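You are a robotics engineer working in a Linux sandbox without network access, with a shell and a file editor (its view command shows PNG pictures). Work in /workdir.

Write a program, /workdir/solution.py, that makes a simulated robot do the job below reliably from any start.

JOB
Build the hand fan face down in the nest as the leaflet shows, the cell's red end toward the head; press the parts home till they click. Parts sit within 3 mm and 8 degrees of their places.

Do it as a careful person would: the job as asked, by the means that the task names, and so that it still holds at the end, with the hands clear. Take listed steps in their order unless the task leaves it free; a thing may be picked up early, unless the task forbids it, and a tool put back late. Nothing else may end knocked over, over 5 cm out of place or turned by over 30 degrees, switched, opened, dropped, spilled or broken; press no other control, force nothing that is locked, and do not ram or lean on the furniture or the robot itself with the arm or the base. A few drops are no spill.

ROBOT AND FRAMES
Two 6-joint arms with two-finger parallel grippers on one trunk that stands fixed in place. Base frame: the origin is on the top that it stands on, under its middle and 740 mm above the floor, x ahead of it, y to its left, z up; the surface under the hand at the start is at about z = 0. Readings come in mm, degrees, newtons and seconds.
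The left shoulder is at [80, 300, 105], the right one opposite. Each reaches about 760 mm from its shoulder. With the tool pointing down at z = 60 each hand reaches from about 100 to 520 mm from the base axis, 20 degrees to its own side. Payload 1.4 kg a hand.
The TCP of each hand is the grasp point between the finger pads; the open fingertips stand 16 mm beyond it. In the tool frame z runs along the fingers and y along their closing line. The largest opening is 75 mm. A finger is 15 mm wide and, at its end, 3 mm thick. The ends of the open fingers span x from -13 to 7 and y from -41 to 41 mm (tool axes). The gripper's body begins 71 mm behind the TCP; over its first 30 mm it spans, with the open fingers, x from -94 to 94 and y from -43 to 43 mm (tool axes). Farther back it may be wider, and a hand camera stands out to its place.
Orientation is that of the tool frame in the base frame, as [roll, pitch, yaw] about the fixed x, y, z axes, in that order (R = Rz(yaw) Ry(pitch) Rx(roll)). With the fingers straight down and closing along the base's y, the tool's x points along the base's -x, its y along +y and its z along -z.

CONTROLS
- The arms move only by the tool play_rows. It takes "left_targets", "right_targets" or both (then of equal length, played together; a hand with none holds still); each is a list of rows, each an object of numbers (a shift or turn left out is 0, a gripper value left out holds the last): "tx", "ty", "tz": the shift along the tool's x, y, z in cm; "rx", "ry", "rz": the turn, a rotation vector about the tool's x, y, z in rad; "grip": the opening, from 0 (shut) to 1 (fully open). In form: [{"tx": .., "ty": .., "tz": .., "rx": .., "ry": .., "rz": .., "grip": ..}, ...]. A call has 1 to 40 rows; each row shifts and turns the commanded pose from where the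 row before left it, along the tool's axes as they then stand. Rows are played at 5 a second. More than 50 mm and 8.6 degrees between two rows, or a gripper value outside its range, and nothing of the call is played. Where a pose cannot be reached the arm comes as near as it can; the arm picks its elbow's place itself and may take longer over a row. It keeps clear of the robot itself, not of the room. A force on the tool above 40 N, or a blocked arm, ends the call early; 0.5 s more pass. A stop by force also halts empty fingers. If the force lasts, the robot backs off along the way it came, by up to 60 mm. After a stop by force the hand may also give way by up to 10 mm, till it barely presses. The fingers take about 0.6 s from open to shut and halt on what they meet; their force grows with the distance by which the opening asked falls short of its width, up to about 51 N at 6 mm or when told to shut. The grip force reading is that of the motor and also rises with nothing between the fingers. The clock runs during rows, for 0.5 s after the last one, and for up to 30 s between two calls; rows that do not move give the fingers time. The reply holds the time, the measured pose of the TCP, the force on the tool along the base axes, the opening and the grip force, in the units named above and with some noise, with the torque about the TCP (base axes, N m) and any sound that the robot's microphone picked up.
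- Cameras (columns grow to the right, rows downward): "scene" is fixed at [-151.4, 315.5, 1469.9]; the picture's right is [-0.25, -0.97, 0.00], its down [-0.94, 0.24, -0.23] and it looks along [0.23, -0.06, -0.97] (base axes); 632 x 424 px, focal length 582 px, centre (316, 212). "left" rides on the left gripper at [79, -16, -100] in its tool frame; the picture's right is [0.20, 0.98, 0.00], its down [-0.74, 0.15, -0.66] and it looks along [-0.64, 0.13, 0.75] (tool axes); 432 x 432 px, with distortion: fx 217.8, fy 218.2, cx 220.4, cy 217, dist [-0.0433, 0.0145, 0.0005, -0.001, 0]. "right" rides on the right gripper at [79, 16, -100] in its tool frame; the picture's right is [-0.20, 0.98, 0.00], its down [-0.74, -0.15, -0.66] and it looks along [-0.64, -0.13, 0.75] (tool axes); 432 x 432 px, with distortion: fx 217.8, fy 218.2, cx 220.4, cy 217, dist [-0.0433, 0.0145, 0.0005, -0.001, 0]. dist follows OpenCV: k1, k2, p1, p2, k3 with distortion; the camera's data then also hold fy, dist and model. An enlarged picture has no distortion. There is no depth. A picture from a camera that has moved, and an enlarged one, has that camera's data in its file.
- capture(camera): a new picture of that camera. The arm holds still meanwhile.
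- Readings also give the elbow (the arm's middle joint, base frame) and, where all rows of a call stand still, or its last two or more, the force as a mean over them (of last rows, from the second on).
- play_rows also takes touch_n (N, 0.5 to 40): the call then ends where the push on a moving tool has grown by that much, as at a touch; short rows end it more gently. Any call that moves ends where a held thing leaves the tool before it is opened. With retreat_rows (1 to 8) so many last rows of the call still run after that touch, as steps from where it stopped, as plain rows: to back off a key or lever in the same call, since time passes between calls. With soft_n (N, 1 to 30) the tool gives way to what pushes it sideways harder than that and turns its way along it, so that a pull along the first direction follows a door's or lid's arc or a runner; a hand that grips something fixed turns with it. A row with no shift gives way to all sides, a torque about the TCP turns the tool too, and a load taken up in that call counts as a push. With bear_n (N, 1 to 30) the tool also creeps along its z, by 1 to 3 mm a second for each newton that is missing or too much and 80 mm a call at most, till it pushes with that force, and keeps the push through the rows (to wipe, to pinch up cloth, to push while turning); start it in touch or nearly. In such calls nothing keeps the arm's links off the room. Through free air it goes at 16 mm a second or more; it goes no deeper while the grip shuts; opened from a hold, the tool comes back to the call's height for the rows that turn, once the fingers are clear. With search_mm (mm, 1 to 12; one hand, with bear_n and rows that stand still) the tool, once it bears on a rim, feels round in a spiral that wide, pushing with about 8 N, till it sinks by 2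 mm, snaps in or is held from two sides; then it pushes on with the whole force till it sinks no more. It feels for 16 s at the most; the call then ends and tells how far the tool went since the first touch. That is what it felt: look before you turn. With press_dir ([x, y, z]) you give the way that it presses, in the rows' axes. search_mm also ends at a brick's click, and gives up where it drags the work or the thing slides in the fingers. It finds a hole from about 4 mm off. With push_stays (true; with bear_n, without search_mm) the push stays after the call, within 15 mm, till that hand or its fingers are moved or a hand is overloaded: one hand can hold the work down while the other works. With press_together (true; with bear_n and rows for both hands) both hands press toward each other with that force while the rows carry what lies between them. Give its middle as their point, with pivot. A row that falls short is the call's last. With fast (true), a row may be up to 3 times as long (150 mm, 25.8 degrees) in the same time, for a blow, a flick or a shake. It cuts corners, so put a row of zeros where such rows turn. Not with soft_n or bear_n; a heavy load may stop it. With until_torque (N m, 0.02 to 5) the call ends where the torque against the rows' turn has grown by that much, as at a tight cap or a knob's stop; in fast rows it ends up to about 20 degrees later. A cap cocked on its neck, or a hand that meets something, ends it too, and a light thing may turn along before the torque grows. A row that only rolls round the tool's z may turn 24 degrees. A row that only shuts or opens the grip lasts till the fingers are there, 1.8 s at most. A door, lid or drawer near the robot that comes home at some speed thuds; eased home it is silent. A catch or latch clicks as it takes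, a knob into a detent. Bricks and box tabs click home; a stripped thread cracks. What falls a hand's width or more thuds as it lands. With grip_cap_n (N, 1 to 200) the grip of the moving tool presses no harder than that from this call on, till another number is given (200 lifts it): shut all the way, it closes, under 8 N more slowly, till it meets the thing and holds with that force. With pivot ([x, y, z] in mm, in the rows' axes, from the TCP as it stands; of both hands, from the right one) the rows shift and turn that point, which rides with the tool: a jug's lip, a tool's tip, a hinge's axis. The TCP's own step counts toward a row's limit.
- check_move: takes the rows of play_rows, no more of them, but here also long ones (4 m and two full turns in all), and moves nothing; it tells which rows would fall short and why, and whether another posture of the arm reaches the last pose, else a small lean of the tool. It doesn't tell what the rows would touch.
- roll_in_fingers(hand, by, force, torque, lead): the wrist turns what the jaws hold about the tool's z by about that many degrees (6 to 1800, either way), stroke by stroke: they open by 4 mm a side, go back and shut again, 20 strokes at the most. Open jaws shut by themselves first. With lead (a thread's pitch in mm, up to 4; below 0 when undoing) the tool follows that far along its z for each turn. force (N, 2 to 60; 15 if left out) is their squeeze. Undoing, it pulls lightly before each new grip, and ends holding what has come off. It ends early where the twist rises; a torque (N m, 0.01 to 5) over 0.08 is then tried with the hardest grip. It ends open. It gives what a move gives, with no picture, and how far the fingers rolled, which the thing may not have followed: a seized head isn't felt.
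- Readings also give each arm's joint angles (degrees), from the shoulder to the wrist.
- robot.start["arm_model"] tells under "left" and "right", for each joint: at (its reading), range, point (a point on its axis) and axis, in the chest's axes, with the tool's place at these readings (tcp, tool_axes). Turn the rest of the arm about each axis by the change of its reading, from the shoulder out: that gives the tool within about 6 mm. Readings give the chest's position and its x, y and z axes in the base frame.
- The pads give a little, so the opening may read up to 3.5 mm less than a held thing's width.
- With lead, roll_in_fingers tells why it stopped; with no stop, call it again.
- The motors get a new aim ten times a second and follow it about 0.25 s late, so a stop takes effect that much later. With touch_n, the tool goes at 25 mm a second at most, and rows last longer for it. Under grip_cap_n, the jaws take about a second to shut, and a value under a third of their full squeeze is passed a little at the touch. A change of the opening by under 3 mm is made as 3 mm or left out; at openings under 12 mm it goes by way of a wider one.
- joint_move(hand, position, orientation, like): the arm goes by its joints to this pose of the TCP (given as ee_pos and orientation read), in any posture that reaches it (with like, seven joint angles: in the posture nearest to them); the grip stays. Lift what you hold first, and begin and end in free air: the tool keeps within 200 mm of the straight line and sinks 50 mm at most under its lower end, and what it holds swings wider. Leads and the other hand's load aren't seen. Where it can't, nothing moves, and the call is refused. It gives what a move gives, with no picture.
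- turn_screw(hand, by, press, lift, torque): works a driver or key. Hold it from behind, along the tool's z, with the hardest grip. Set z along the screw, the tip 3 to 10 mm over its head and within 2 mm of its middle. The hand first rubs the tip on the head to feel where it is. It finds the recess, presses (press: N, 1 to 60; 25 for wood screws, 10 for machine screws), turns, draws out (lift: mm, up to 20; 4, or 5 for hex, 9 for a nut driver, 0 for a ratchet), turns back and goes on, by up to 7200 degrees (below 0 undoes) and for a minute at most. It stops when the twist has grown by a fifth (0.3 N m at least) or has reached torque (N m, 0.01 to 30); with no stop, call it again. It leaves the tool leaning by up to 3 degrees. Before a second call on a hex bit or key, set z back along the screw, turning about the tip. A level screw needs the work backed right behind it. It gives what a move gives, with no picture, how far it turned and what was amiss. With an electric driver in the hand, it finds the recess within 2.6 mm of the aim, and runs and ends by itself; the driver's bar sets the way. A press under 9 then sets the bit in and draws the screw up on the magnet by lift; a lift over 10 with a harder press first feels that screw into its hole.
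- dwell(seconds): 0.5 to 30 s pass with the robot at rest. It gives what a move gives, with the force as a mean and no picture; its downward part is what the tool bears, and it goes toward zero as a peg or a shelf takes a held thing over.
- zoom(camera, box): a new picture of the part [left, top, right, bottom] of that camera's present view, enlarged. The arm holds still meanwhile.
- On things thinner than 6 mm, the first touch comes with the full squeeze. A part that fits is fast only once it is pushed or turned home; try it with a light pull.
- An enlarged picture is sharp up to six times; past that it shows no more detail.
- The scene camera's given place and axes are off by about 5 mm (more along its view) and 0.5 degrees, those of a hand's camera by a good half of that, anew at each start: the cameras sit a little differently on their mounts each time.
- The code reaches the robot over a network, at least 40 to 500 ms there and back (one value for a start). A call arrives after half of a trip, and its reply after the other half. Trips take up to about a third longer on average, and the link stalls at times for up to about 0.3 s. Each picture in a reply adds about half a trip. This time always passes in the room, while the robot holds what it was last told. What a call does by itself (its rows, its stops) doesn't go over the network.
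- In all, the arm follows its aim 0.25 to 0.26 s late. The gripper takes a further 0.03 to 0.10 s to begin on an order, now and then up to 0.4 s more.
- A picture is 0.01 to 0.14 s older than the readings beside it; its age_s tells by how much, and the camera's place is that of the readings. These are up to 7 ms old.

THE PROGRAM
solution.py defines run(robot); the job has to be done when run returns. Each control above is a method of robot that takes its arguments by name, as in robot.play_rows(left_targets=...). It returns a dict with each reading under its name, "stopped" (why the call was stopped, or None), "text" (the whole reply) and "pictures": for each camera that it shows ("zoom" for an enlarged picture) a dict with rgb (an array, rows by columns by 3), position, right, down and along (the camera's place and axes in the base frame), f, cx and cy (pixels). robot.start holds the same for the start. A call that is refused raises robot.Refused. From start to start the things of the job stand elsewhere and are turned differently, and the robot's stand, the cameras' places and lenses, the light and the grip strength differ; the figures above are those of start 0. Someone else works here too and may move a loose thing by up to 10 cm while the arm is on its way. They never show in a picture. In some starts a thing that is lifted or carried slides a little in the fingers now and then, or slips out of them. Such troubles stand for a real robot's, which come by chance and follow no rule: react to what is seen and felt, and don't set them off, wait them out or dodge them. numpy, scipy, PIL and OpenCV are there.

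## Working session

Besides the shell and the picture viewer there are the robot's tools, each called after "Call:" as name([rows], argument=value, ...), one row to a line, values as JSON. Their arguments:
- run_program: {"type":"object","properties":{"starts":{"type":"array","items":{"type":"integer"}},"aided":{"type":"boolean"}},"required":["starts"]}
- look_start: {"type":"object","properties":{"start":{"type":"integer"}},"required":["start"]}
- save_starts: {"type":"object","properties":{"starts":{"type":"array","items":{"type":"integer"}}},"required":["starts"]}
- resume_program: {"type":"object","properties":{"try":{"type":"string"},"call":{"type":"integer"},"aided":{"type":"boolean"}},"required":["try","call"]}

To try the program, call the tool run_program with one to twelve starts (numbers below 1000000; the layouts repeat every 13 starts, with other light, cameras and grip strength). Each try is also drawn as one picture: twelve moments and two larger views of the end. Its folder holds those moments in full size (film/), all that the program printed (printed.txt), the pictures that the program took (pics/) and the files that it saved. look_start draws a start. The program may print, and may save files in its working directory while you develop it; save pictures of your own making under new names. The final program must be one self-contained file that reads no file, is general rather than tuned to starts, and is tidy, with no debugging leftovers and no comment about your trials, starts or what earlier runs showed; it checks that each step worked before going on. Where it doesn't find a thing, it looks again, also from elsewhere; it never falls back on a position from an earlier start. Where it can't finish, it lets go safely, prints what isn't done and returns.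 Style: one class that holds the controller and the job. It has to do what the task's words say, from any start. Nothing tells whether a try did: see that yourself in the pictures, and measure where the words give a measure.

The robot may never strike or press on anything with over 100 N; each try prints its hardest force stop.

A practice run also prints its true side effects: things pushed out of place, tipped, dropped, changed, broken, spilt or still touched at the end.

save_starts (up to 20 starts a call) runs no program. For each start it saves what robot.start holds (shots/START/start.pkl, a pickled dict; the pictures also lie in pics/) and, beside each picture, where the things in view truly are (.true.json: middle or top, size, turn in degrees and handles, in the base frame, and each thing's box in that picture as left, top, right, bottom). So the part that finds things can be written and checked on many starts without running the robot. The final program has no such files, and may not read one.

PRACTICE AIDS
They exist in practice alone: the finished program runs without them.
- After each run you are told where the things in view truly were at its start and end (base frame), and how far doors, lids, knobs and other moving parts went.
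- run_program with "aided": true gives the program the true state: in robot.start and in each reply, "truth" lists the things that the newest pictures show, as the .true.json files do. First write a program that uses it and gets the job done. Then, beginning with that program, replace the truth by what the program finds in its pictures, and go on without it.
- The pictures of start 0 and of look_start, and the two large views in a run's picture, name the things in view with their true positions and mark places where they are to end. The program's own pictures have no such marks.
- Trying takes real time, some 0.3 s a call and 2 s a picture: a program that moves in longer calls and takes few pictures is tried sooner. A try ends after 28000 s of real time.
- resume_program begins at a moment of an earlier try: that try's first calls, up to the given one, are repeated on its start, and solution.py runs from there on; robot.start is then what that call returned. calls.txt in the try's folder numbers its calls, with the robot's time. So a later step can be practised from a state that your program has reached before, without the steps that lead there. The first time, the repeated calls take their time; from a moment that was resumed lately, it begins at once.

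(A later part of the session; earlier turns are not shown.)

View /workdir/tmp/m2.png

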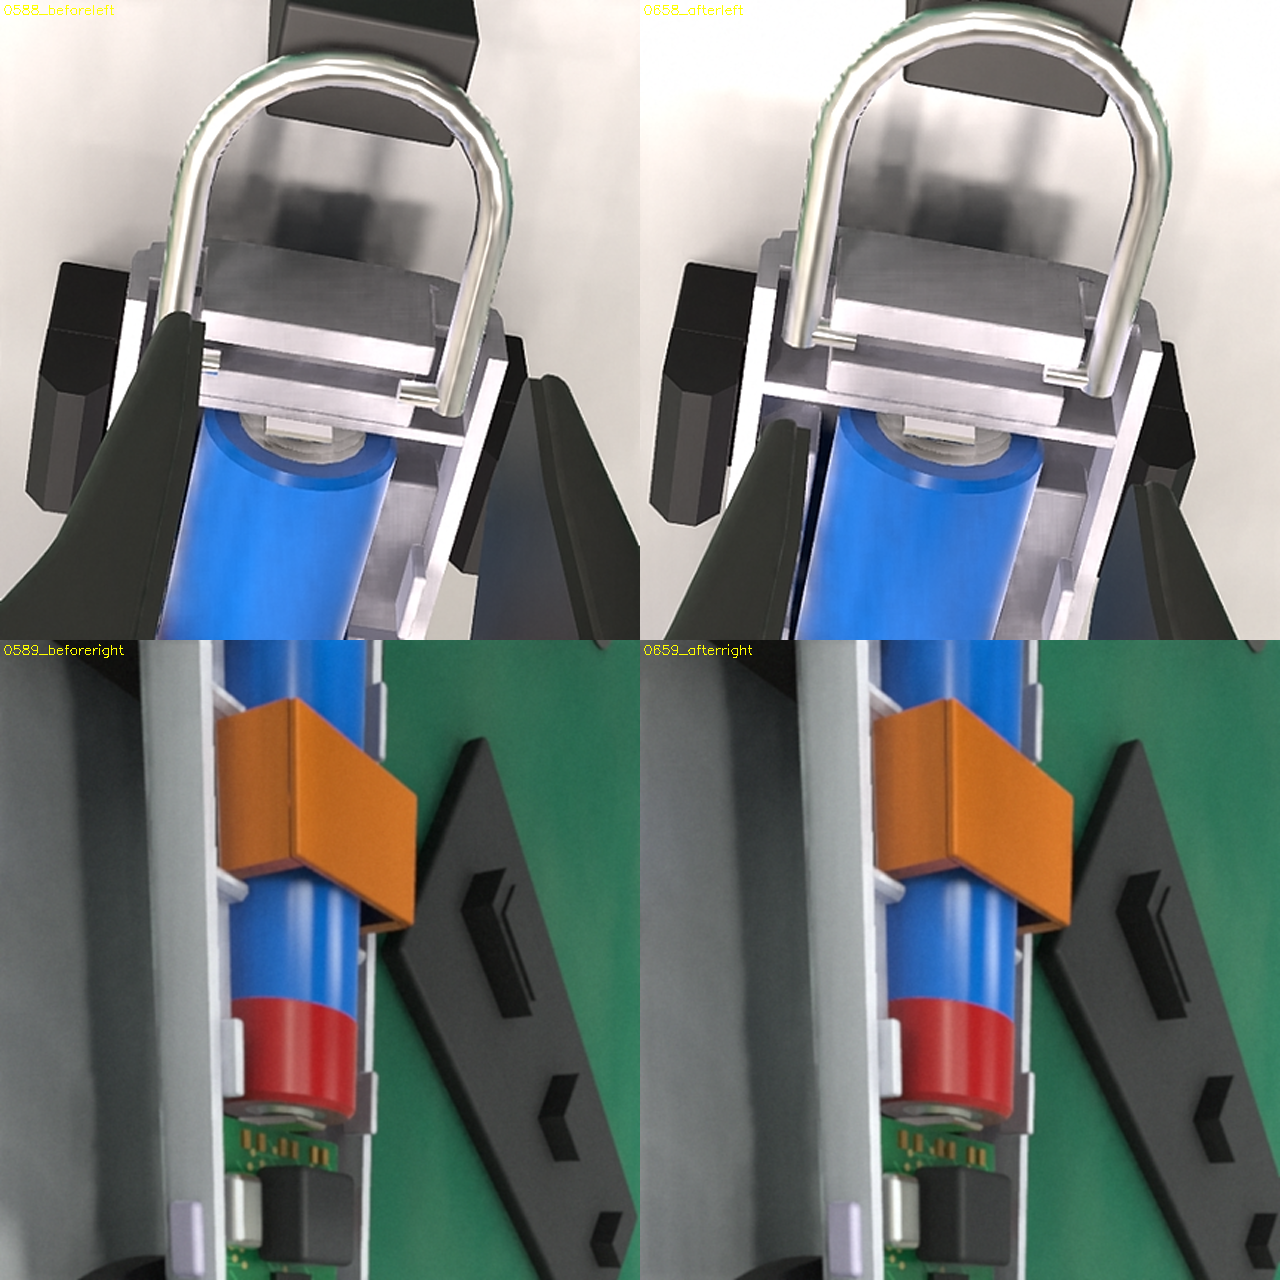

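View /workdir/tmp/m.png

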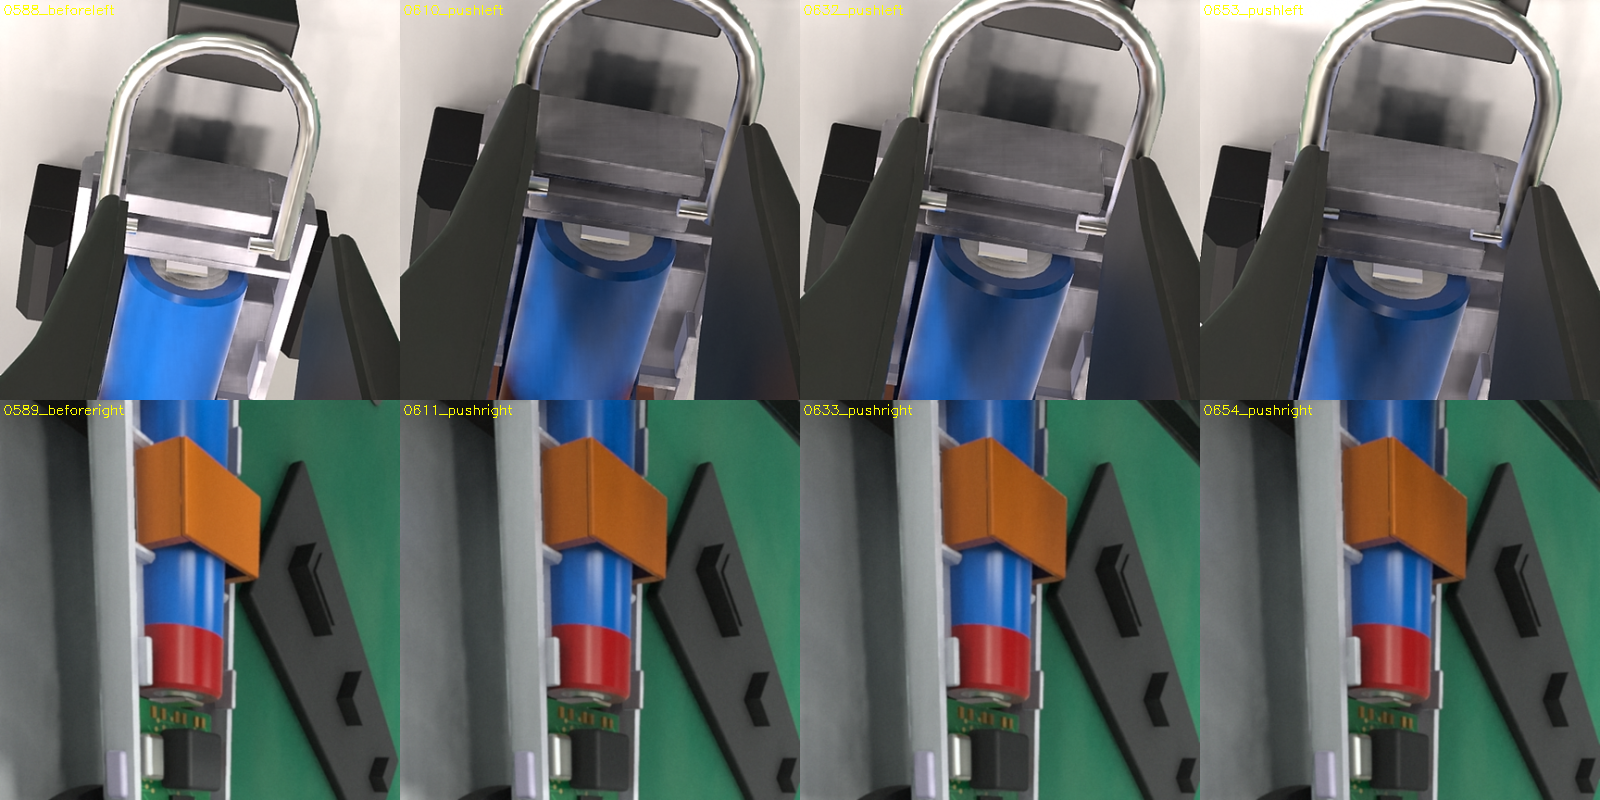

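```bash
cd /workdir && ls && wc -l src/* && cat src/c_models*
```

```text
__pycache__
dev
mk
pics
runs
shots
solution.py
src
start0
tmp
   148 src/a_geo.py
   296 src/b_vis.py
   215 src/c_models.py
   179 src/d_arm.py
   482 src/e_job.py
   210 src/f_find.py
   115 src/g_plan.py
   397 src/h_move.py
     4 src/z_run.py
  2046 total


# ---------------------------------------------------------------- models


def nest():
    plate = loft([[(-49.35 + e, -164.4 + e, z), (49.35 - e, -164.4 + e, z), (49.35 - e, 44.15 - e, z),
                   (-49.35 + e, 44.15 - e, z)] for e, z in ((0, 8.9), (0, 9.3), (0.7, 10))])
    cheek = prism([(17.5, 22.9), (23.9, 22.9), (23.9, 30.7), (19.5, 33.1), (17.5, 30.4)], -118, -104.2, (0, 2, 1))
    return solid([plate, lathe([(30, 10), (37, 10), (37, 16.9), (31.8, 16.9), (30, 14.85)]),
                  box(-23.9, 23.9, -118, -104.2, 10, 22.9), *mirrored(cheek), box(-7.8, 7.8, -158, -148.3, 10, 32.15),
                  *[disc(4.2, 10, 12, (x, y), 12) for x in (-41.15, 41.15) for y in (-156.2, 35.7)]],
                 [box(-49.3, 49.3, -164.3, 44.1, 0, 8.9)])


PEDESTALS = (-50, 0, 50)


def pallet():
    return solid([box(-75, 75, -28, 28, 0, 5)], [box(x - 6, x + 6, -6, 6, 5, 14) for x in PEDESTALS])


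def mast():
    pole = moved(disc(23, 0, 700), pose([0, 0, 90]) @ spin("y", -17))
    return solid([disc(53, 0, 68), disc(37, 68, 102), pole])


def housing():
    foot = [(27.55, 4.9), (25.4, 4.9), (25.4, 0), (28.3, 0), (29.5, 1.25)]
    rim = [(29.5, 26), (28.25, 26), (27.55, 24.7), (27.55, 22.1), (24.45, 22.1), (24.45, 20.3), (27.55, 20.3)]
    post = prism([(10.4, 6.25), (11.8, 6.25), (11.8, 11.95), (10.4, 10.65)], 7, 11.8, (0, 2, 1))
    return solid([lathe(foot + rim, -50.2, 230.2, 40), lathe(foot + [(29.5, 12.8), (27.55, 12.8)], 230.2, 309.8, 10),
                  disc(18.05, 0, 6.25, sides=40), *repeated(mirrored(post), 4)])


def tile():
    return solid([box(-10.05, 10.05, -10.05, 10.05, 0.15, 3.85)])


def heat_sink():
    fins = [m for y, x in ((4, 8.6), (6, 7.4), (8, 5.2)) for m in mirrored(box(x, 10, y - 0.4, y + 0.4, 8.95, 9))]
    cup = lathe([(7.86, 3), (8.66, 3), (9.65, 8.95), (9.65, 9), (8.66, 9), (7.86, 7.95)], sides=32)
    return solid([box(-10, 10, -10, 10, 0, 2.95), cup, *repeated(fins, 4)], [tube(8, 9.55, 2.95, 8.9, sides=16)])


def motor():
    return solid([turned([(7, 0), (7.6, 0.6), (7.6, 2.45)]), disc(7.6, 2.45, 13.25), disc(0.9, 13.25, 21, sides=20)])


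def rotor():
    blade = loft([[(r * np.cos(a), r * np.sin(a), 1.9 + 11.1 * s + e)
                   for r, e in ((8.3, -0.27), (12.5, -0.27), (19.25, -0.27), (19.25, 0.27), (12.5, 0.27), (8.3, 0.27))
                   for a in [np.radians(68.75 * s + 0.2 * (r - 19.25))]] for s in np.linspace(0, 1, 7)])
    return solid([turned([(8.97, 0.85), (8.97, 14.4), (8.22, 16.6)]), *repeated([blade], 5)])


def frame():
    pairs = [box(15.27, 17.05, -130.45, -21.5, 4.8, 13), box(9.82, 14.87, -113.25, -59.15, 2, 9.84),
             *[box(9.82, 14.87, y - 0.92, y + 0.92, 9.84, 11.87) for y in (-76.85, -93.8)],
             *[box(13.93, 15.27, y - 3.9, y + 3.9, 9.84, 15.3) for y in (-58.15, -102.4)]]
    return solid([lathe([(23, 9), (27, 9), (27, 14.2), (26.35, 17), (23, 17)], -76.1, 256.1, 44),
                  tube(23, 27, 9, 12, first=256.1, last=283.9, sides=4), *[m for pair in pairs for m in mirrored(pair)],
                  box(-13.5, 13.5, -52.6, -27.15, 2, 8.6), box(-9, 9, -28.8, -27.6, 8.6, 11.55),
                  *[box(-3, 3, y - 0.3, y + 0.3, 4.8, 15.1) for y in (-53.35, -120.15)],
                  box(-15.27, 15.27, -121.6, -120.4, 2, 13), box(-10.2, 10.2, -124.57, -121.9, 9.1, 12.8),
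                  box(-10.2, 10.2, -130.45, -127.5, 9.1, 12.8)],
                 [box(-15.27, 15.27, -130.35, -25, 1, 2), box(-10.1, 10.1, -130.35, -121.9, 2, 9.1)])


def board():
    return solid([box(-13, 13, -11, 11, 0, 1.05), box(-5.8, 5.8, -5.8, 5.8, 1.05, 9.2),
                  box(-12.15, -7.65, -3.95, 3.95, 1.05, 4.45), box(7.65, 12.5, -4.25, 4.25, 1.05, 3.9),
                  box(-5, 3, 7.2, 10.15, 1.05, 2.5)])


def cell():
    halves = [(8.4, -32.45), (9.2, -31.65), (9.2, 21.3)], [(9.2, 21.3), (9.2, 31.65), (8.4, 32.45)]
    return solid([moved(turned(profile), pose([0, 0, 9.2]) @ spin("x", -90)) for profile in halves])


def clamp():
    return solid([box(-12.5, 12.5, -7.1, 7.1, 10.4, 11.4), *mirrored(box(9.9, 12.5, -7.1, 7.1, 0, 10.4))])


def wire_loop():
    bow = [(12.8 * np.cos(a), 11.9 * np.sin(a) - 1.4, 2) for a in np.linspace(np.pi, 2 * np.pi, 13)]
    shape = solid([wire([(-12.8, 16, 2), *bow, (12.8, 16, 2)]), *mirrored(wire([(8.7, 15.1, 2), (11.4, 15.1, 2)]))])
    shape.gleam = 1.1
    return shape


def shell():
    drum = lathe([(28.05, 0), (29.5, 0), (29.5, 31), (28.1, 31), (27.4, 30.15), (27.4, 24.3), (24.35, 24.3),
                  (24.35, 22.4), (28.05, 22.4)])
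    steps = [box(-x, x, -124.5, -27.8, *z) for x, z in ((16.9, (0, 8)), (15.37, (8, 9.7)), (13.45, (9.7, 11.65)))]
    return solid([drum, *steps, box(-10.45, 10.45, -130.5, -124.5, 0, 11.65),
                  *mirrored(box(29.5, 30.65, -1.8, 1.8, -14.2, 13.15))])


def grille():
    return solid([tube(24.87, 27, 1.4, 4.2), turned([(7, 3.7), (7, 12), (6.05, 13)])])


def trim_ring():
    return solid([lathe([(24.33, 0.2), (26, 0.2), (26, 3.6), (29.5, 3.6), (29.5, 9.75), (28.4, 11), (26.3, 11),
                         (24.33, 8.3)])])


TIP = 16.0
DOWN = pose(R=np.diag([-1.0, 1.0, -1.0]))
# Cross-sections of a finger: distance from its tip, back edge (tool x), inner and outer face (from the opening).
FINGER = np.array([(0, -6.3, 0, 2.5), (1, -7.2, 0, 3.05), (27, -28, 0.3, 7.6), (50, -49, 3, 17), (76, -94, 3, 27)])


def fingers(width, margin=0.0, sections=FINGER):
    m, w = margin, width / 2
    V, F = loft([[(x - m, w + a - m, z), (6.5 + m, w + a - m, z), (6.5 + m, w + b + m, z), (x - m, w + b + m, z)]
                 for d, x, a, b in sections for z in [TIP - d + m * (d == 0)]])
    return [(V, F), (V * [1, -1, 1], F[:, ::-1])]


def gripper(width, margin):
    return solid(fingers(width, margin) + [box(-94, 12, -70, 70, -95, -56), box(-80, 5, -45, 45, -200, -95)])


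# ---------------------------------------------------------------- the parts, in the leaflet's order


def holds(tip, width, headings=(0,), leans=(0,), slack=9, squeeze=200, rest=np.eye(4)):
    """Grasps with the middle of the fingertips at a point of the part as it rests; at heading 0 they close along y."""
    return [SimpleNamespace(pose=inv(rest) @ pose(tip) @ spin("z", a) @ DOWN @ spin("y", lean) @ pose([0, 0, -TIP]),
                            width=width, opening=min(width + slack, 74), lean=abs(lean), squeeze=squeeze)
            for a in headings for lean in leans]


def leaning(grasp, lean):
    """The grasp with the hand leaning further about its closing line, and a little higher for it."""
    T = pose([0, 0, 3.5 * abs(np.sin(np.radians(lean)))]) @ grasp.pose @ pose([0, 0, TIP]) @ spin("y", lean)
    return SimpleNamespace(**{**vars(grasp), "pose": T @ pose([0, 0, -TIP]), "lean": abs(lean)})


def narrowed(grasp):
    """The grasp for a tight spot."""
    return SimpleNamespace(**{**vars(grasp), "opening": grasp.width + 4})


def new_part(name, shape, period=360, catch=0, **more):
    """A thing that looks the same after each period of turn about its z.

    host, seat: the nest or the earlier part that takes it, and its place there. twist: how far it may sit turned.
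    entries: heights above the seat at which it meets its guides, each with the shift toward the head that clears it.
    catch: height at which it waits to be clicked home. overhangs: whether that push is beyond the saddle.
    short: height at which the fingers have to let go. release: height under which they may.
    grasps: holds to fit it with. handles: more holds to move it with. presses: where fingertips push it home.
    rests: how it can lie. raisers, shifters: holds to stand it up from its side, and to move it as it lies.
    tint: a colour test and points that pass it. near, fell: where it was lost, and the pose that it fell from.
    let_in: the way by which it came into its seat."""
    low, high = shape.V.min(0), shape.V.max(0)
    usual = dict(catch=catch, release=max(catch, 1.5) + 1, short=0, overhangs=False, twist=7, handles=[],
                 rests=[np.eye(4)], tint=None, near=None, fell=None, let_in=None)
    return SimpleNamespace(name=name, shape=shape, period=period, turns=[spin("z", a) for a in range(0, 360, period)],
                           middle=(low + high) / 2, radius=np.linalg.norm(shape.V - (low + high) / 2, axis=1).max(),
                           **{**usual, **more})


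def new_parts():
    along, across, any_way = (0, 180), (90, 270), range(0, 360, 30)
    square, round_ = 90, 15
    side, slants = pose([0, 0, 7.6]) @ spin("x", 90), (0, 15, -15, 28, -28, 35, -35)
    return [
        new_part("front housing", housing(), host="nest", seat=(0, 0, 8.8), entries={7.7: 0}, twist=1.2,
                 grasps=holds((0, 0, 12), 59, (60, 75, 90, 105, 120, 240, 255, 270, 285, 300), (0, 15, -15), 14),
                 handles=holds((0, 0, 5), 59, (0, 30, 150, 180, 210, 330), slack=14),
                 presses=[holds((0, 0, 26), 55.5, (70, 90, 110, 250, 270, 290))]),
        new_part("cooler tile", tile(), square, host="front housing", seat=(0, 0, 6.25), entries={5.7: 0}, short=4.2,
                 release=7.3, tint=(pale, *grid([-3, 3], [-3, 3], [3.85])),
                 grasps=holds((0, 0, 1.3), 20), presses=[holds((0, 0, 4), 0)]),
        new_part("heat sink", heat_sink(), square, host="front housing", seat=(0, 0, 10.25), entries={2: 0}, catch=0.7,
                 grasps=holds((0, 0, 3.5), 20), presses=[holds((0, 0, 9), 15, (0, 30, 60))]),
        new_part("motor", motor(), round_, host="heat sink", seat=(0, 0, 3), entries={6: 0}, catch=2,
                 grasps=holds((0, 0, 7.5), 15), presses=[holds((0, 0, 13), 6)], rests=[np.eye(4), side],
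                 raisers=holds((0, -6, 5.6), 15, [90], [-31], rest=side)
                 + holds((0, -6, 5.6), 15, [270], [31], rest=side),
                 shifters=[hold for y in (-6, -10, -3) for hold in holds((0, y, 5.6), 15, across, slants, rest=side)]
                 + holds((0, -10.5, 4.5), 21, along, slants, squeeze=20, rest=side)),
        new_part("rotor", rotor(), 72, host="motor", seat=(0, 0, 14), entries={6.3: 0}, catch=2,
                 grasps=holds((0, 0, 13.3), 18, (0, 18, 36, 54)), presses=[holds((0, 0, 16.6), 0, (0, 36))]),
        new_part("frame", frame(), host="nest", seat=(0, 0, 23), entries={10: 0, 4.5: 0}, catch=1,
                 grasps=holds((0, -55, 6), 34, across, (0, 15, -15)),
                 handles=holds((0, -85, 6), 34, across) + holds((0, -30, 6), 34, across),
                 presses=[holds((0, 0, 17), 47, (60, 90, 120, 240, 270, 300))]),
        new_part("driver board", board(), host="frame", seat=(0, -40.8, 8.6), entries={6.5: 0, 3: -0.8}, catch=1.1,
                 release=2.2,
                 tint=(red, *grid([-10.3], [-2, 0, 2], [4.45])), presses=[holds((0, 0, 9.2), 0, any_way)],
                 grasps=holds((0, 0, 5.3), 11.6, across, slack=7) + holds((0, 0, 4), 11.6, along, slack=7)),
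        new_part("cell", cell(), host="frame", seat=(0, -86.7, 2), entries={13: 0.6, 10.3: -0.5}, catch=5,
                 tint=(red, *grid([-4, 0, 4], [26.5], [18])),
                 grasps=holds((0, 0, 7), 18, across), presses=[holds((0, 0, 18.4), 0, any_way)],
                 handles=holds((0, -22, 4), 18, across) + holds((0, 21, 4), 18, across) + holds((0, 0, 5), 65, along)),
        new_part("cell clamp", clamp(), 180, host="frame", seat=(0, -85.3, 9.84), entries={3: 0.9}, catch=1,
                 grasps=holds((0, 0, 5), 25, [90]), handles=holds((0, 0, 6), 14.2),
                 presses=[holds((0, 0, 11.4), 0, any_way)]),
        new_part("wire loop", wire_loop(), host="frame", seat=(0, -141.2, 8.5), entries={4: 0}, catch=2.2, overhangs=True,
                 grasps=holds((0, -1, -0.5), 28.6, across, (0, 15, -15)) + holds((0, -1, 0.3), 28.6, across),
                 presses=[holds((0, 2, 3.5), 23, across)]),
        new_part("back shell", shell(), host="frame", seat=(0, 0, 13), entries={14.5: 0, 5: 0}, catch=2.4,
                 rests=[pose([0, 0, 14.7]) @ spin("x", 6.3)],
                 grasps=holds((0, -66, 2), 33.8, [90], (0, -15), squeeze=12)
                 + holds((0, -48, 2), 33.8, [270], (0, 15, -15), squeeze=12),
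                 handles=holds((0, -85, 2), 33.8, across, squeeze=12),
                 presses=[holds((0, 0, 31), 55.5, any_way), holds((0, -85, 11.65), 15, any_way)]),
        new_part("grille", grille(), round_, host="back shell", seat=(0, 0, 24.3), entries={7: 0},
                 grasps=holds((0, 0, 6.5), 14), presses=[holds((0, 0, 13), 0)]),
        new_part("trim ring", trim_ring(), round_, host="back shell", seat=(0, 0, 27.4), entries={4: 0}, catch=1.5,
                 grasps=holds((0, 0, 5), 59, slack=14, squeeze=20), presses=[holds((0, 0, 11), 52)])]
```

```bash
cd /workdir && cat src/h_move*
```

```text
    # ------------------------------------------------------------ taking and setting down

    def sight(self, arm, part, T):
        """The pose of a loose part in a close look, if it still lies about at T."""
        view = self.look(arm, apply(T, part.middle), part.radius + 14)
        self.keep(view, "sight " + part.name) #D
        poses = [pose(T[:3, 3] + [0, 0, h], rot("z", a) @ T[:3, :3]) for a in (-4, 0, 4) for h in (-2, 1, 4)]
        tilt = 0.5 if part.fell is None else 3
        screens = self.fixed() * (part.fell is None)
        seen = self.locate(view, part, poses, 12, (4, 4, 2, tilt, tilt, 4), screens)
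        if seen.met < 0.38:
            print("  sight failed", seen.met) #D
            return None
        expected = pose([*seen.T[:2, 3], T[2, 3]], rot("z", heading(seen.T @ inv(T))) @ T[:3, :3])
        free = seen.T[2, 3] - T[2, 3] #D
        seen = fit([(view, part.shape)], seen.T, (4, 4, 1.2, tilt, tilt, 4), 0.4, screens, expected)
        print("  sight", offset(T, seen.T) * [1, 1, 1, 57, 57, 57], seen.met, "r", np.linalg.norm(seen.T[:2, 3] - arm.base), "free z", free) #D
        return seen.T

    def regard(self, load, view, sigma):
        """Updates the pose of the held part from a picture, allowing for its having slid between the pads."""
        shape, hand = load.part.shape, self.hand(load.arm)
        expected, cell = hand @ load.pose, max(0.5, 1.3 * shape.gleam)
        mirroring = [(gripper(load.arm.width, 1 + 2 * shape.gleam), hand)] * (shape.gleam > 0)
        guesses = [expected] + search(view, shape, [expected], 2 * sigma[0] + 0.5, cell, mirroring, keep=2)
        seen = held = best_fit(view, shape, guesses, spread_of(sigma, hand), 0.6, mirroring, expected, bloom=0.1)
        slid = held #D
        if held.met < 0.65:
            slides = [hand @ pose([0, 0, TIP - 3 + z]) @ spin("y", a) @ pose([0, 0, 3 - TIP]) @ load.pose
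                      for z in np.arange(-3, 8, 1.5) for a in range(-42, 43, 6)]
            slid = best_fit(view, shape, search(view, shape, slides, 0.6, cell, mirroring),
                            spread_of((0.6, 0.2, 1, 1, 4, 1.5), hand), 0.8, mirroring, bloom=0.1)
            seen = likelier(held, slid, 0.15)
        before = load.pose #D
        load.unseen = 0 if seen.met > 0.2 else load.unseen + 1
        if seen.met > 0.33:
            load.pose = inv(hand) @ seen.T
        print("  in hand", offset(before, load.pose) * [1, 1, 1, 57, 57, 57], held.met, held.gain, slid.met, slid.gain, "SLID" if seen is not held else "") #D

    def look_at_load(self, load, more):
        return self.look(load.arm, apply(self.hand(load.arm) @ load.pose, load.part.middle), load.part.radius + more)

    def depth_of(self, way, T):
        """How far the fingertips reach below the top of the part at T."""
        return apply(T, way.part.shape.V)[:, 2].max() - apply(T @ way.grasp.pose, [0, 0, TIP])[2] + way.grasp.lean / 9

    def pick(self, way):
        """Goes to a loose part, takes a close look and takes it."""
        arm, part = way.arm, way.part
        self.failed.append(way.start @ way.grasp.pose)
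        self.grip(arm, way.grasp.opening)
        self.travel(arm, raised(way.start @ way.grasp.pose, self.depth_of(way, way.start) + 18))
        seen = self.sight(arm, part, way.start)
        if seen is None:
            self.forget(part, way.start[:3, 3])
            raise RuntimeError("the %s is no longer where it was" % part.name)
        self.take(way, seen, 22)
        self.failed.pop()

    def take(self, way, T, lift):
        """Lowers the open fingers round the part at T, grips it and lifts it."""
        arm, part, grasp = way.arm, way.part, way.grasp
        goal = T @ grasp.pose
        above = raised(goal, self.depth_of(way, T) + 3)
        self.slide(arm, above)
        self.settle(arm, above, within=(2, 0.7, 0.7, 1.5), tries=3)
        self.slide(arm, raised(goal, 1), 6)
        self.settle(arm, goal, within=(0.35, 0.6, 0.6, 2), tries=5)
        before = self.hand(arm)
        there = np.linalg.norm(offset(goal, before)[:3]) < 3
        if there:
            self.grip(arm, 0, grasp.squeeze)
        print("  grip", arm.width, grasp.width, "off", offset(goal, before)[:3], offset(goal, self.hand(arm))[:3]) #D
        if not (there and -5 < arm.width - grasp.width < 2):
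            self.let_go(arm, grasp.opening, above[2, 3] - goal[2, 3] + 15)
            self.forget(part, T[:3, 3])
            raise RuntimeError("the fingers missed the " + part.name)
        way.pose, way.width, way.unseen = pose([0, 0, -0.4]) @ inv(before) @ T, arm.width, 0
        way.pose[1, 3] = inv(grasp.pose)[1, 3]
        arm.load, way.start, part.fell, part.let_in = way, T, None, None
        self.places.pop(part.name, None)
        self.remap()
        self.slide(arm, raised(self.hand(arm), lift), 8)
        view = self.look_at_load(way, 8)
        self.keep(view, "held " + part.name) #D
        self.regard(way, view, (1.5, 0.3, 0.5, 1, 2, 2))

    def let_go(self, arm, width, rise):
        arm.load = None
        self.grip(arm, width)
        self.slide(arm, raised(self.hand(arm), rise), 8)

    def lay_aside(self, load):
        """Chooses a spot on the mat for a part that was meant for its seat."""
        puts, rest = self.puts(load.part), load.part.rests[0]
        self.remap()
        if not self.choose_spot(load.part, load, rest, rest, puts):
            raise RuntimeError("there is no room to set the %s down" % load.part.name)
        self.failed.append(self.nest @ load.seat @ load.grasp.pose)
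        load.seat = None

    def set_down(self, load):
        arm, part = load.arm, load.part
        self.travel(arm, raised(load.low @ inv(load.pose), 18))
        self.regard(load, self.look_at_load(load, 8), (0.15, 0.1, 0.15, 0.3, 0.5, 0.5))
        goal = load.low @ inv(load.pose)
        self.slide(arm, raised(goal, 1.5), 5)
        self.follow(arm, [self.dipped(arm, self.joints(arm), self.hand(arm)[2, 3] - goal[2, 3] + 0.8)])
        self.relax(arm)
        self.places[part.name] = load.rest
        self.let_go(arm, load.grasp.opening + 4, 30)
        self.remap()

    # ------------------------------------------------------------ fitting parts in

    def seat_in(self, view, part, seat, screens):
        """Poses of the nest and of a seat in it as this picture shows them, whatever is left of the arm's errors."""
        middle = pose(apply(inv(self.nest), ground(view, view.size / 2, 30)))
        shape = joined([(self.assembly, inv(middle))])
        expected = self.nest @ middle
        guesses = [expected] + search(view, shape, [raised(expected, h) for h in (-2, 0, 2)], 5, 0.7, screens, keep=2)
        seen = best_fit(view, shape, guesses, [1.5, 1.5, 1, 0.25, 0.25, 0.4], 1, screens, expected, 2500)
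        print("  nest", offset(expected, seen.T) * [1, 1, 1, 57, 57, 57], seen.met) #D
        nest_pose = work = seen.T @ inv(middle)
        if part.host != "nest":
            parts = joined([(self.things[name].shape, inv(middle) @ T)
                            for name, T in self.built.items() if name != "nest"])
            before = seen.T #D
            seen = fit([(view, parts)], seen.T, [0.5, 0.5, 0.2, 0.1, 0.1, 0.7], 0.7, screens, count=2000)
            print("  work", offset(before, seen.T) * [1, 1, 1, 57, 57, 57], seen.met) #D
            work = seen.T @ inv(middle)
        return nest_pose, work @ seat

    def aim(self, load, aside):
        """Pose of the seat, shifted a little along the hand's axes, as one picture shows it with the held part."""
        arm, part = load.arm, load.part
        view = self.look_at_load(load, 28)
        self.keep(view, "hover " + part.name) #D
        self.regard(load, view, (0.15, 0.1, 0.15, 0.3, 0.5, 0.5))
        nest, seat = self.seat_in(view, part, load.seat, [(part.shape, self.hand(arm) @ load.pose)])
        self.drawn(view, [(self.assembly, nest), (part.shape, self.hand(arm) @ load.pose)], "hover " + part.name) #D
        return pose([*self.hand(arm)[:2, :2] @ aside, 0]) @ seat

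    def lower_in(self, load, seat, aside):
        """One try at lowering the held part into its seat; gives the height above the seat that it came to.

        It passes each entry by the shoulder alone, since every joint that starts to move adds a sideways error."""
        arm, part = load.arm, load.part

        def above(height):
            return pose(self.nest[:3, :3] @ [0, shift, height]) @ seat @ inv(load.pose)

        def before(entry):
            return tool_pose(arm.build, self.dipped(arm, joint_angles(arm.build, above(entry - 0.5)), -2.5))

        def gap():
            return (inv(seat) @ self.hand(arm) @ load.pose)[2, 3]
        where = lambda: (inv(pose(seat[:3, 3], self.nest[:3, :3])) @ self.hand(arm) @ load.pose)[:3, 3] #D

        end = max(part.short, part.catch - 0.5)
        for entry, shift in part.entries.items():
            if gap() > entry + 6:
                self.slide(arm, before(entry), 5)
                seat = self.aim(load, aside)
            self.settle(arm, before(entry), load.pose[:3, 3], tries=8 if entry == max(part.entries) else 5)
            first = where() #D
            self.follow(arm, [self.dipped(arm, self.joints(arm), gap() - max(entry - 2.5, end))])
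            print("  start", first, "dipped", where()) #D
        height = np.inf
        while end + 1.2 < gap() < height - 0.6:
            height = gap()
            self.settle(arm, above(max(end, height - 3)), load.pose[:3, 3], tries=2)
            print("  slid", where()) #D
        print("  lowered", where(), arm.force) #D
        self.second_opinion(load, seat, seat) #D
        height = gap()
        self.relax(arm)
        return height

    def insert(self, load):
        """Brings the held part into its seat, as deep as it goes lightly; tells whether it went in."""
        arm, part = load.arm, load.part
        hover = max(part.entries) + 9
        self.travel(arm, raised(self.nest @ load.seat, hover) @ inv(load.pose))
        self.checkpoint("over " + part.name) #D
        for n, aside in enumerate([(0, 0), (0, 0), (1.1, 0), (-1.1, 0), (0, 0.8), (0, -0.8)]):
            seat = self.aim(load, aside)
            if load.unseen > 1:
                break
            height = self.lower_in(load, seat, aside)
            if height < part.release + 0.2 * n or self.clicks > self.clicks_due():
                self.let_go(arm, load.grasp.width + 6, self.depth_of(load, np.eye(4)) + 10)
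                return True
            self.slide(arm, raised(self.hand(arm), hover - height), 5)
        return False

    def clicks_due(self):
        return sum(part.catch > 0 for part in self.parts if part.name in self.built)

    def inspect(self, arm, part, seat):
        """Poses, as the arm sees them now, of a seat and of the part that should be in it (None if not seen)."""
        view = self.look(arm, apply(self.nest @ seat, part.middle), part.radius + 25)
        nest, seat = self.seat_in(view, part, seat, [(part.shape, self.nest @ seat)])
        screens, cell = [(self.assembly, nest)], max(0.5, 1.3 * part.shape.gleam)
        flat = best_fit(view, part.shape, [raised(seat, height) for height in (0, 2, 4)],
                        [0.4, 0.4, 3, 2, 2, 2], 1, screens, seat, bloom=0.1)
        lean = min(15, 300 / part.radius)
        poses = [raised(seat, height) @ spin("xy", tilt) for height in (3, 7)
                 for tilt in ((0, 0), (lean, 0), (-lean, 0), (0, lean), (0, -lean))]
        askew = best_fit(view, part.shape, search(view, part.shape, poses, 8, cell, screens),
                         [3, 3, 3, 8, 8, 6], 1, screens, bloom=0.1)
        seen = likelier(flat, askew, 0.11)
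        T = seen.T if seen.T[2, 3] > seat[2, 3] else at_height(view, part, seen.T, seat[2, 3])
        self.keep(view, "placed " + part.name, seat=seat, nest=nest) #D
        self.drawn(view, [(self.assembly, nest), (part.shape, seen.T)], "placed " + part.name) #D
        print("  placed", offset(np.eye(4), inv(seat) @ seen.T) * [1, 1, 1, 57, 57, 57], flat.met, flat.gain, askew.met, askew.gain, "ASKEW" if seen is askew else "") #D
        return seat, T if seen.met > 0.27 else None

    def poise(self, arm, part, seat, presses):
        """Brings the fingertips over a part, ready to press it; gives their pose in the seat's frame."""
        self.remap(without=("nest",))
        _, T, hold = max(((*self.best_turn(arm, part, self.nest @ seat, hold, hold.width), hold) for hold in presses),
                         key=lambda o: o[0] - np.linalg.norm(offset(self.hand(arm), o[1] @ o[2].pose)[3:]) / 20)
        self.remap(also=[(part.shape, raised(self.nest @ seat, 4))])
        self.travel(arm, raised(T @ hold.pose, 28))
        self.grip(arm, hold.width)
        return inv(self.nest @ seat) @ T @ hold.pose

    def push(self, arm, goal, most):
        """Presses with the fingertips, harder and harder till it clicks or the force is at its most."""
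        self.slide(arm, raised(goal, 5), 5)
        self.settle(arm, raised(goal, 5), within=(1, 0.5, 0.5, 2))
        self.slide(arm, goal, 3)
        for force in range(4, most + 1, 5):
            borne = self.bear(arm, goal, (0, 0, TIP), force)
            if not borne or self.clicks > self.clicks_due():
                break
        print("  push", force, offset(goal, self.hand(arm))[:3], arm.force) #D
        self.relax(arm)
        self.slide(arm, raised(self.hand(arm), 18), 8)

    def steadying(self, helper):
        """Poses that set a shut hand's lowest corner on the rotor's hub, each with that corner, the best first."""
        hub, tips = apply(self.nest @ self.built["rotor"], [0, 0, 16.6]), grid([0, -6.3, 6.5], [0], [TIP])
        options = []
        for lean, aside, roll in grid(range(0, 61, 10), range(-40, 41, 10), range(-90, 91, 30)):
            T = self.post(helper, self.bearing(helper, hub), 0, 0, lean) @ spin("x", aside) @ spin("z", roll)
            corner = tips[np.argmin(np.round(tips @ T[2, :3] / 2))]
            T[:3, 3] += hub - apply(T, corner)
            ease = self.comfort(helper, raised(T, 8), 0)
            if ease:
                room = self.room_beside(helper, arm_points(helper.build, joint_angles(helper.build, T), T, 0))
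                options.append((ease * min(room, 35) * -T[2, 2], T, corner))
        return [option[1:] for option in sorted(options, key=lambda o: -o[0])]

    def hold_down(self, helper):
        """Sets the fingertips on the head of the fan, if they can get there, and leaves them pressing lightly."""
        self.grip(helper, 0)
        for T, corner in self.steadying(helper)[:3]:
            if self.reach(helper, raised(T, 25)):
                self.slide(helper, raised(T, 5), 5)
                self.settle(helper, raised(T, 5), corner, within=(1, 1, 1, 3), tries=3)
                self.slide(helper, T, 3)
                self.bear(helper, T, corner, 6)
                print("  steady", offset(T, self.hand(helper))[:3], helper.force, helper.q) #D
                return True
        return False

    def push_steadied(self, arm, goal, most):
        """Pushes while the other hand holds the head down, since the work would tip about the saddle."""
        helper = self.other(arm)
        arm.bulk = cKDTree(np.vstack([arm_points(arm.build, joint_angles(arm.build, T), T, arm.width)
                                      for T in (self.hand(arm), goal)]))
        try:
            held = self.hold_down(helper)
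            self.push(arm, goal, most)
            if held:
                self.relax(helper)
                self.slide(helper, raised(self.hand(helper), 20), 8)
                helper.parked = self.follow(helper, helper.way_back)
        finally:
            arm.bulk = None

    def centre(self, way, seat):
        """Pinches from all sides, just above the guides, to nudge a part that has stayed on them into the seat."""
        arm, part = way.arm, way.part
        level = raised(seat, max(part.entries) + 0.8 - apply(way.grasp.pose, [0, 0, TIP])[2])
        poses = [level @ S @ way.grasp.pose for S in part.turns]
        for pair in (poses[::2], poses[1::2]):
            T = max(pair, key=lambda T: room_in_joints(joint_angles(arm.build, T)))
            self.grip(arm, way.grasp.width + 12)
            self.travel(arm, raised(T, 22))
            self.slide(arm, raised(T, 1), 6)
            self.settle(arm, T, within=(0.4, 0.4, 0.4, 2))
            self.grip(arm, way.grasp.width + 0.6, 8)
            self.let_go(arm, way.grasp.width + 6, 22)

    def drive_home(self, way):
        """Checks the part in its seat and presses it till it clicks; gives its pose in the nest, if it is home.

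        A part that will not go home is taken out again."""
        arm, part = way.arm, way.part
        for n in range(4):
            press = self.poise(arm, part, way.seat, part.presses[n % len(part.presses)])
            seat, T = self.inspect(arm, part, way.seat)
            clicked = self.clicks > self.clicks_due()
            if T is None:
                break
            miss = offset(np.eye(4), inv(seat) @ T)
            aside, height, tilt = np.linalg.norm(miss[:2]), miss[2], np.degrees(np.linalg.norm(miss[3:5]))
            turned_off = abs(np.degrees(miss[5])) > part.twist and part.period > 15
            down = aside < 1.8 and height < 1.8 and tilt < 5 and not turned_off
            if clicked or down and not part.catch:
                return way.seat @ spin("z", np.degrees(miss[5]))
            if part.short and aside < 5 and n < 2:
                print("centre") #D
                self.centre(way, seat)
            elif aside > 2.5 or tilt > (4 if n else 8) or turned_off or n == 3:
                self.grip(arm, way.grasp.width + 6)
                self.take(way, T, max(part.entries) + 10)
                return None
            else:
                push = self.push_steadied if part.overhangs else self.push
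                push(arm, seat @ pose(miss[:3]) @ press, (29 if n else 24) if part.catch else 9)
            if self.clicks > self.clicks_due():
                return way.seat @ spin("z", np.degrees(miss[5]))
        self.forget(part, apply(seat, part.middle), seat)
        raise RuntimeError("the %s is not in its seat" % part.name)

    def advance(self, part):
        """Takes the part a stage further: to a better spot on the mat, or home."""
        way = next((arm.load for arm in self.arms if arm.load), part.let_in)
        if way is None:
            if part.name not in self.places:
                self.seek(part)
            way = self.plan(part)
            print("plan", part.name, way.arm.side, "direct" if way.seat is not None else "relay", round(way.ease, 2), way.grasp.lean) #D
            if way.start is not None:
                self.pick(way)
        if way.arm.load and way.seat is not None and not self.insert(way):
            self.lay_aside(way)
        if way.seat is None:
            self.set_down(way)
            return
        part.let_in = way
        home = self.drive_home(way)
        if home is not None:
            self.built[part.name] = home
            self.assembly = joined([(self.assembly, np.eye(4)), (part.shape, home)])
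            self.clicks, self.failed = self.clicks_due(), []
        self.remap()

    def build_in(self, part):
        trouble = "the %s does not go home" % part.name
        part.searches = 0
        for _ in range(8):
            try:
                self.advance(part)
            except (RuntimeError, self.robot.Refused) as error:
                trouble = error
                print("TROUBLE", error) #D
                self.checkpoint("trouble") #D
                self.remap()
            if part.name in self.built:
                self.checkpoint("built " + part.name) #D
                return
        raise RuntimeError(trouble)

    # ------------------------------------------------------------ the whole job

    def withdraw(self, arm):
        """Sets down what the hand still holds and takes the hand out of the way."""
        if arm.load:
            if arm.load.seat is not None:
                self.lay_aside(arm.load)
            self.set_down(arm.load)
        if not arm.parked:
            self.park(arm)

    def run(self):
        try:
            self.get_ready()
            self.checkpoint("ready") #D
            self.survey()
            self.checkpoint("surveyed") #D
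            for part in self.parts:
                self.build_in(part)
        except (RuntimeError, self.robot.Refused) as error:
            print("Stopped: %s." % error)
        for arm in self.arms:
            try:
                self.withdraw(arm)
            except (RuntimeError, self.robot.Refused) as error:
                print("The %s hand is not clear: %s." % (arm.side, error))
        left = [part.name for part in self.parts if part.name not in self.built]
        print("Not built in: %s." % ", ".join(left) if left else "The fan is built.")
```

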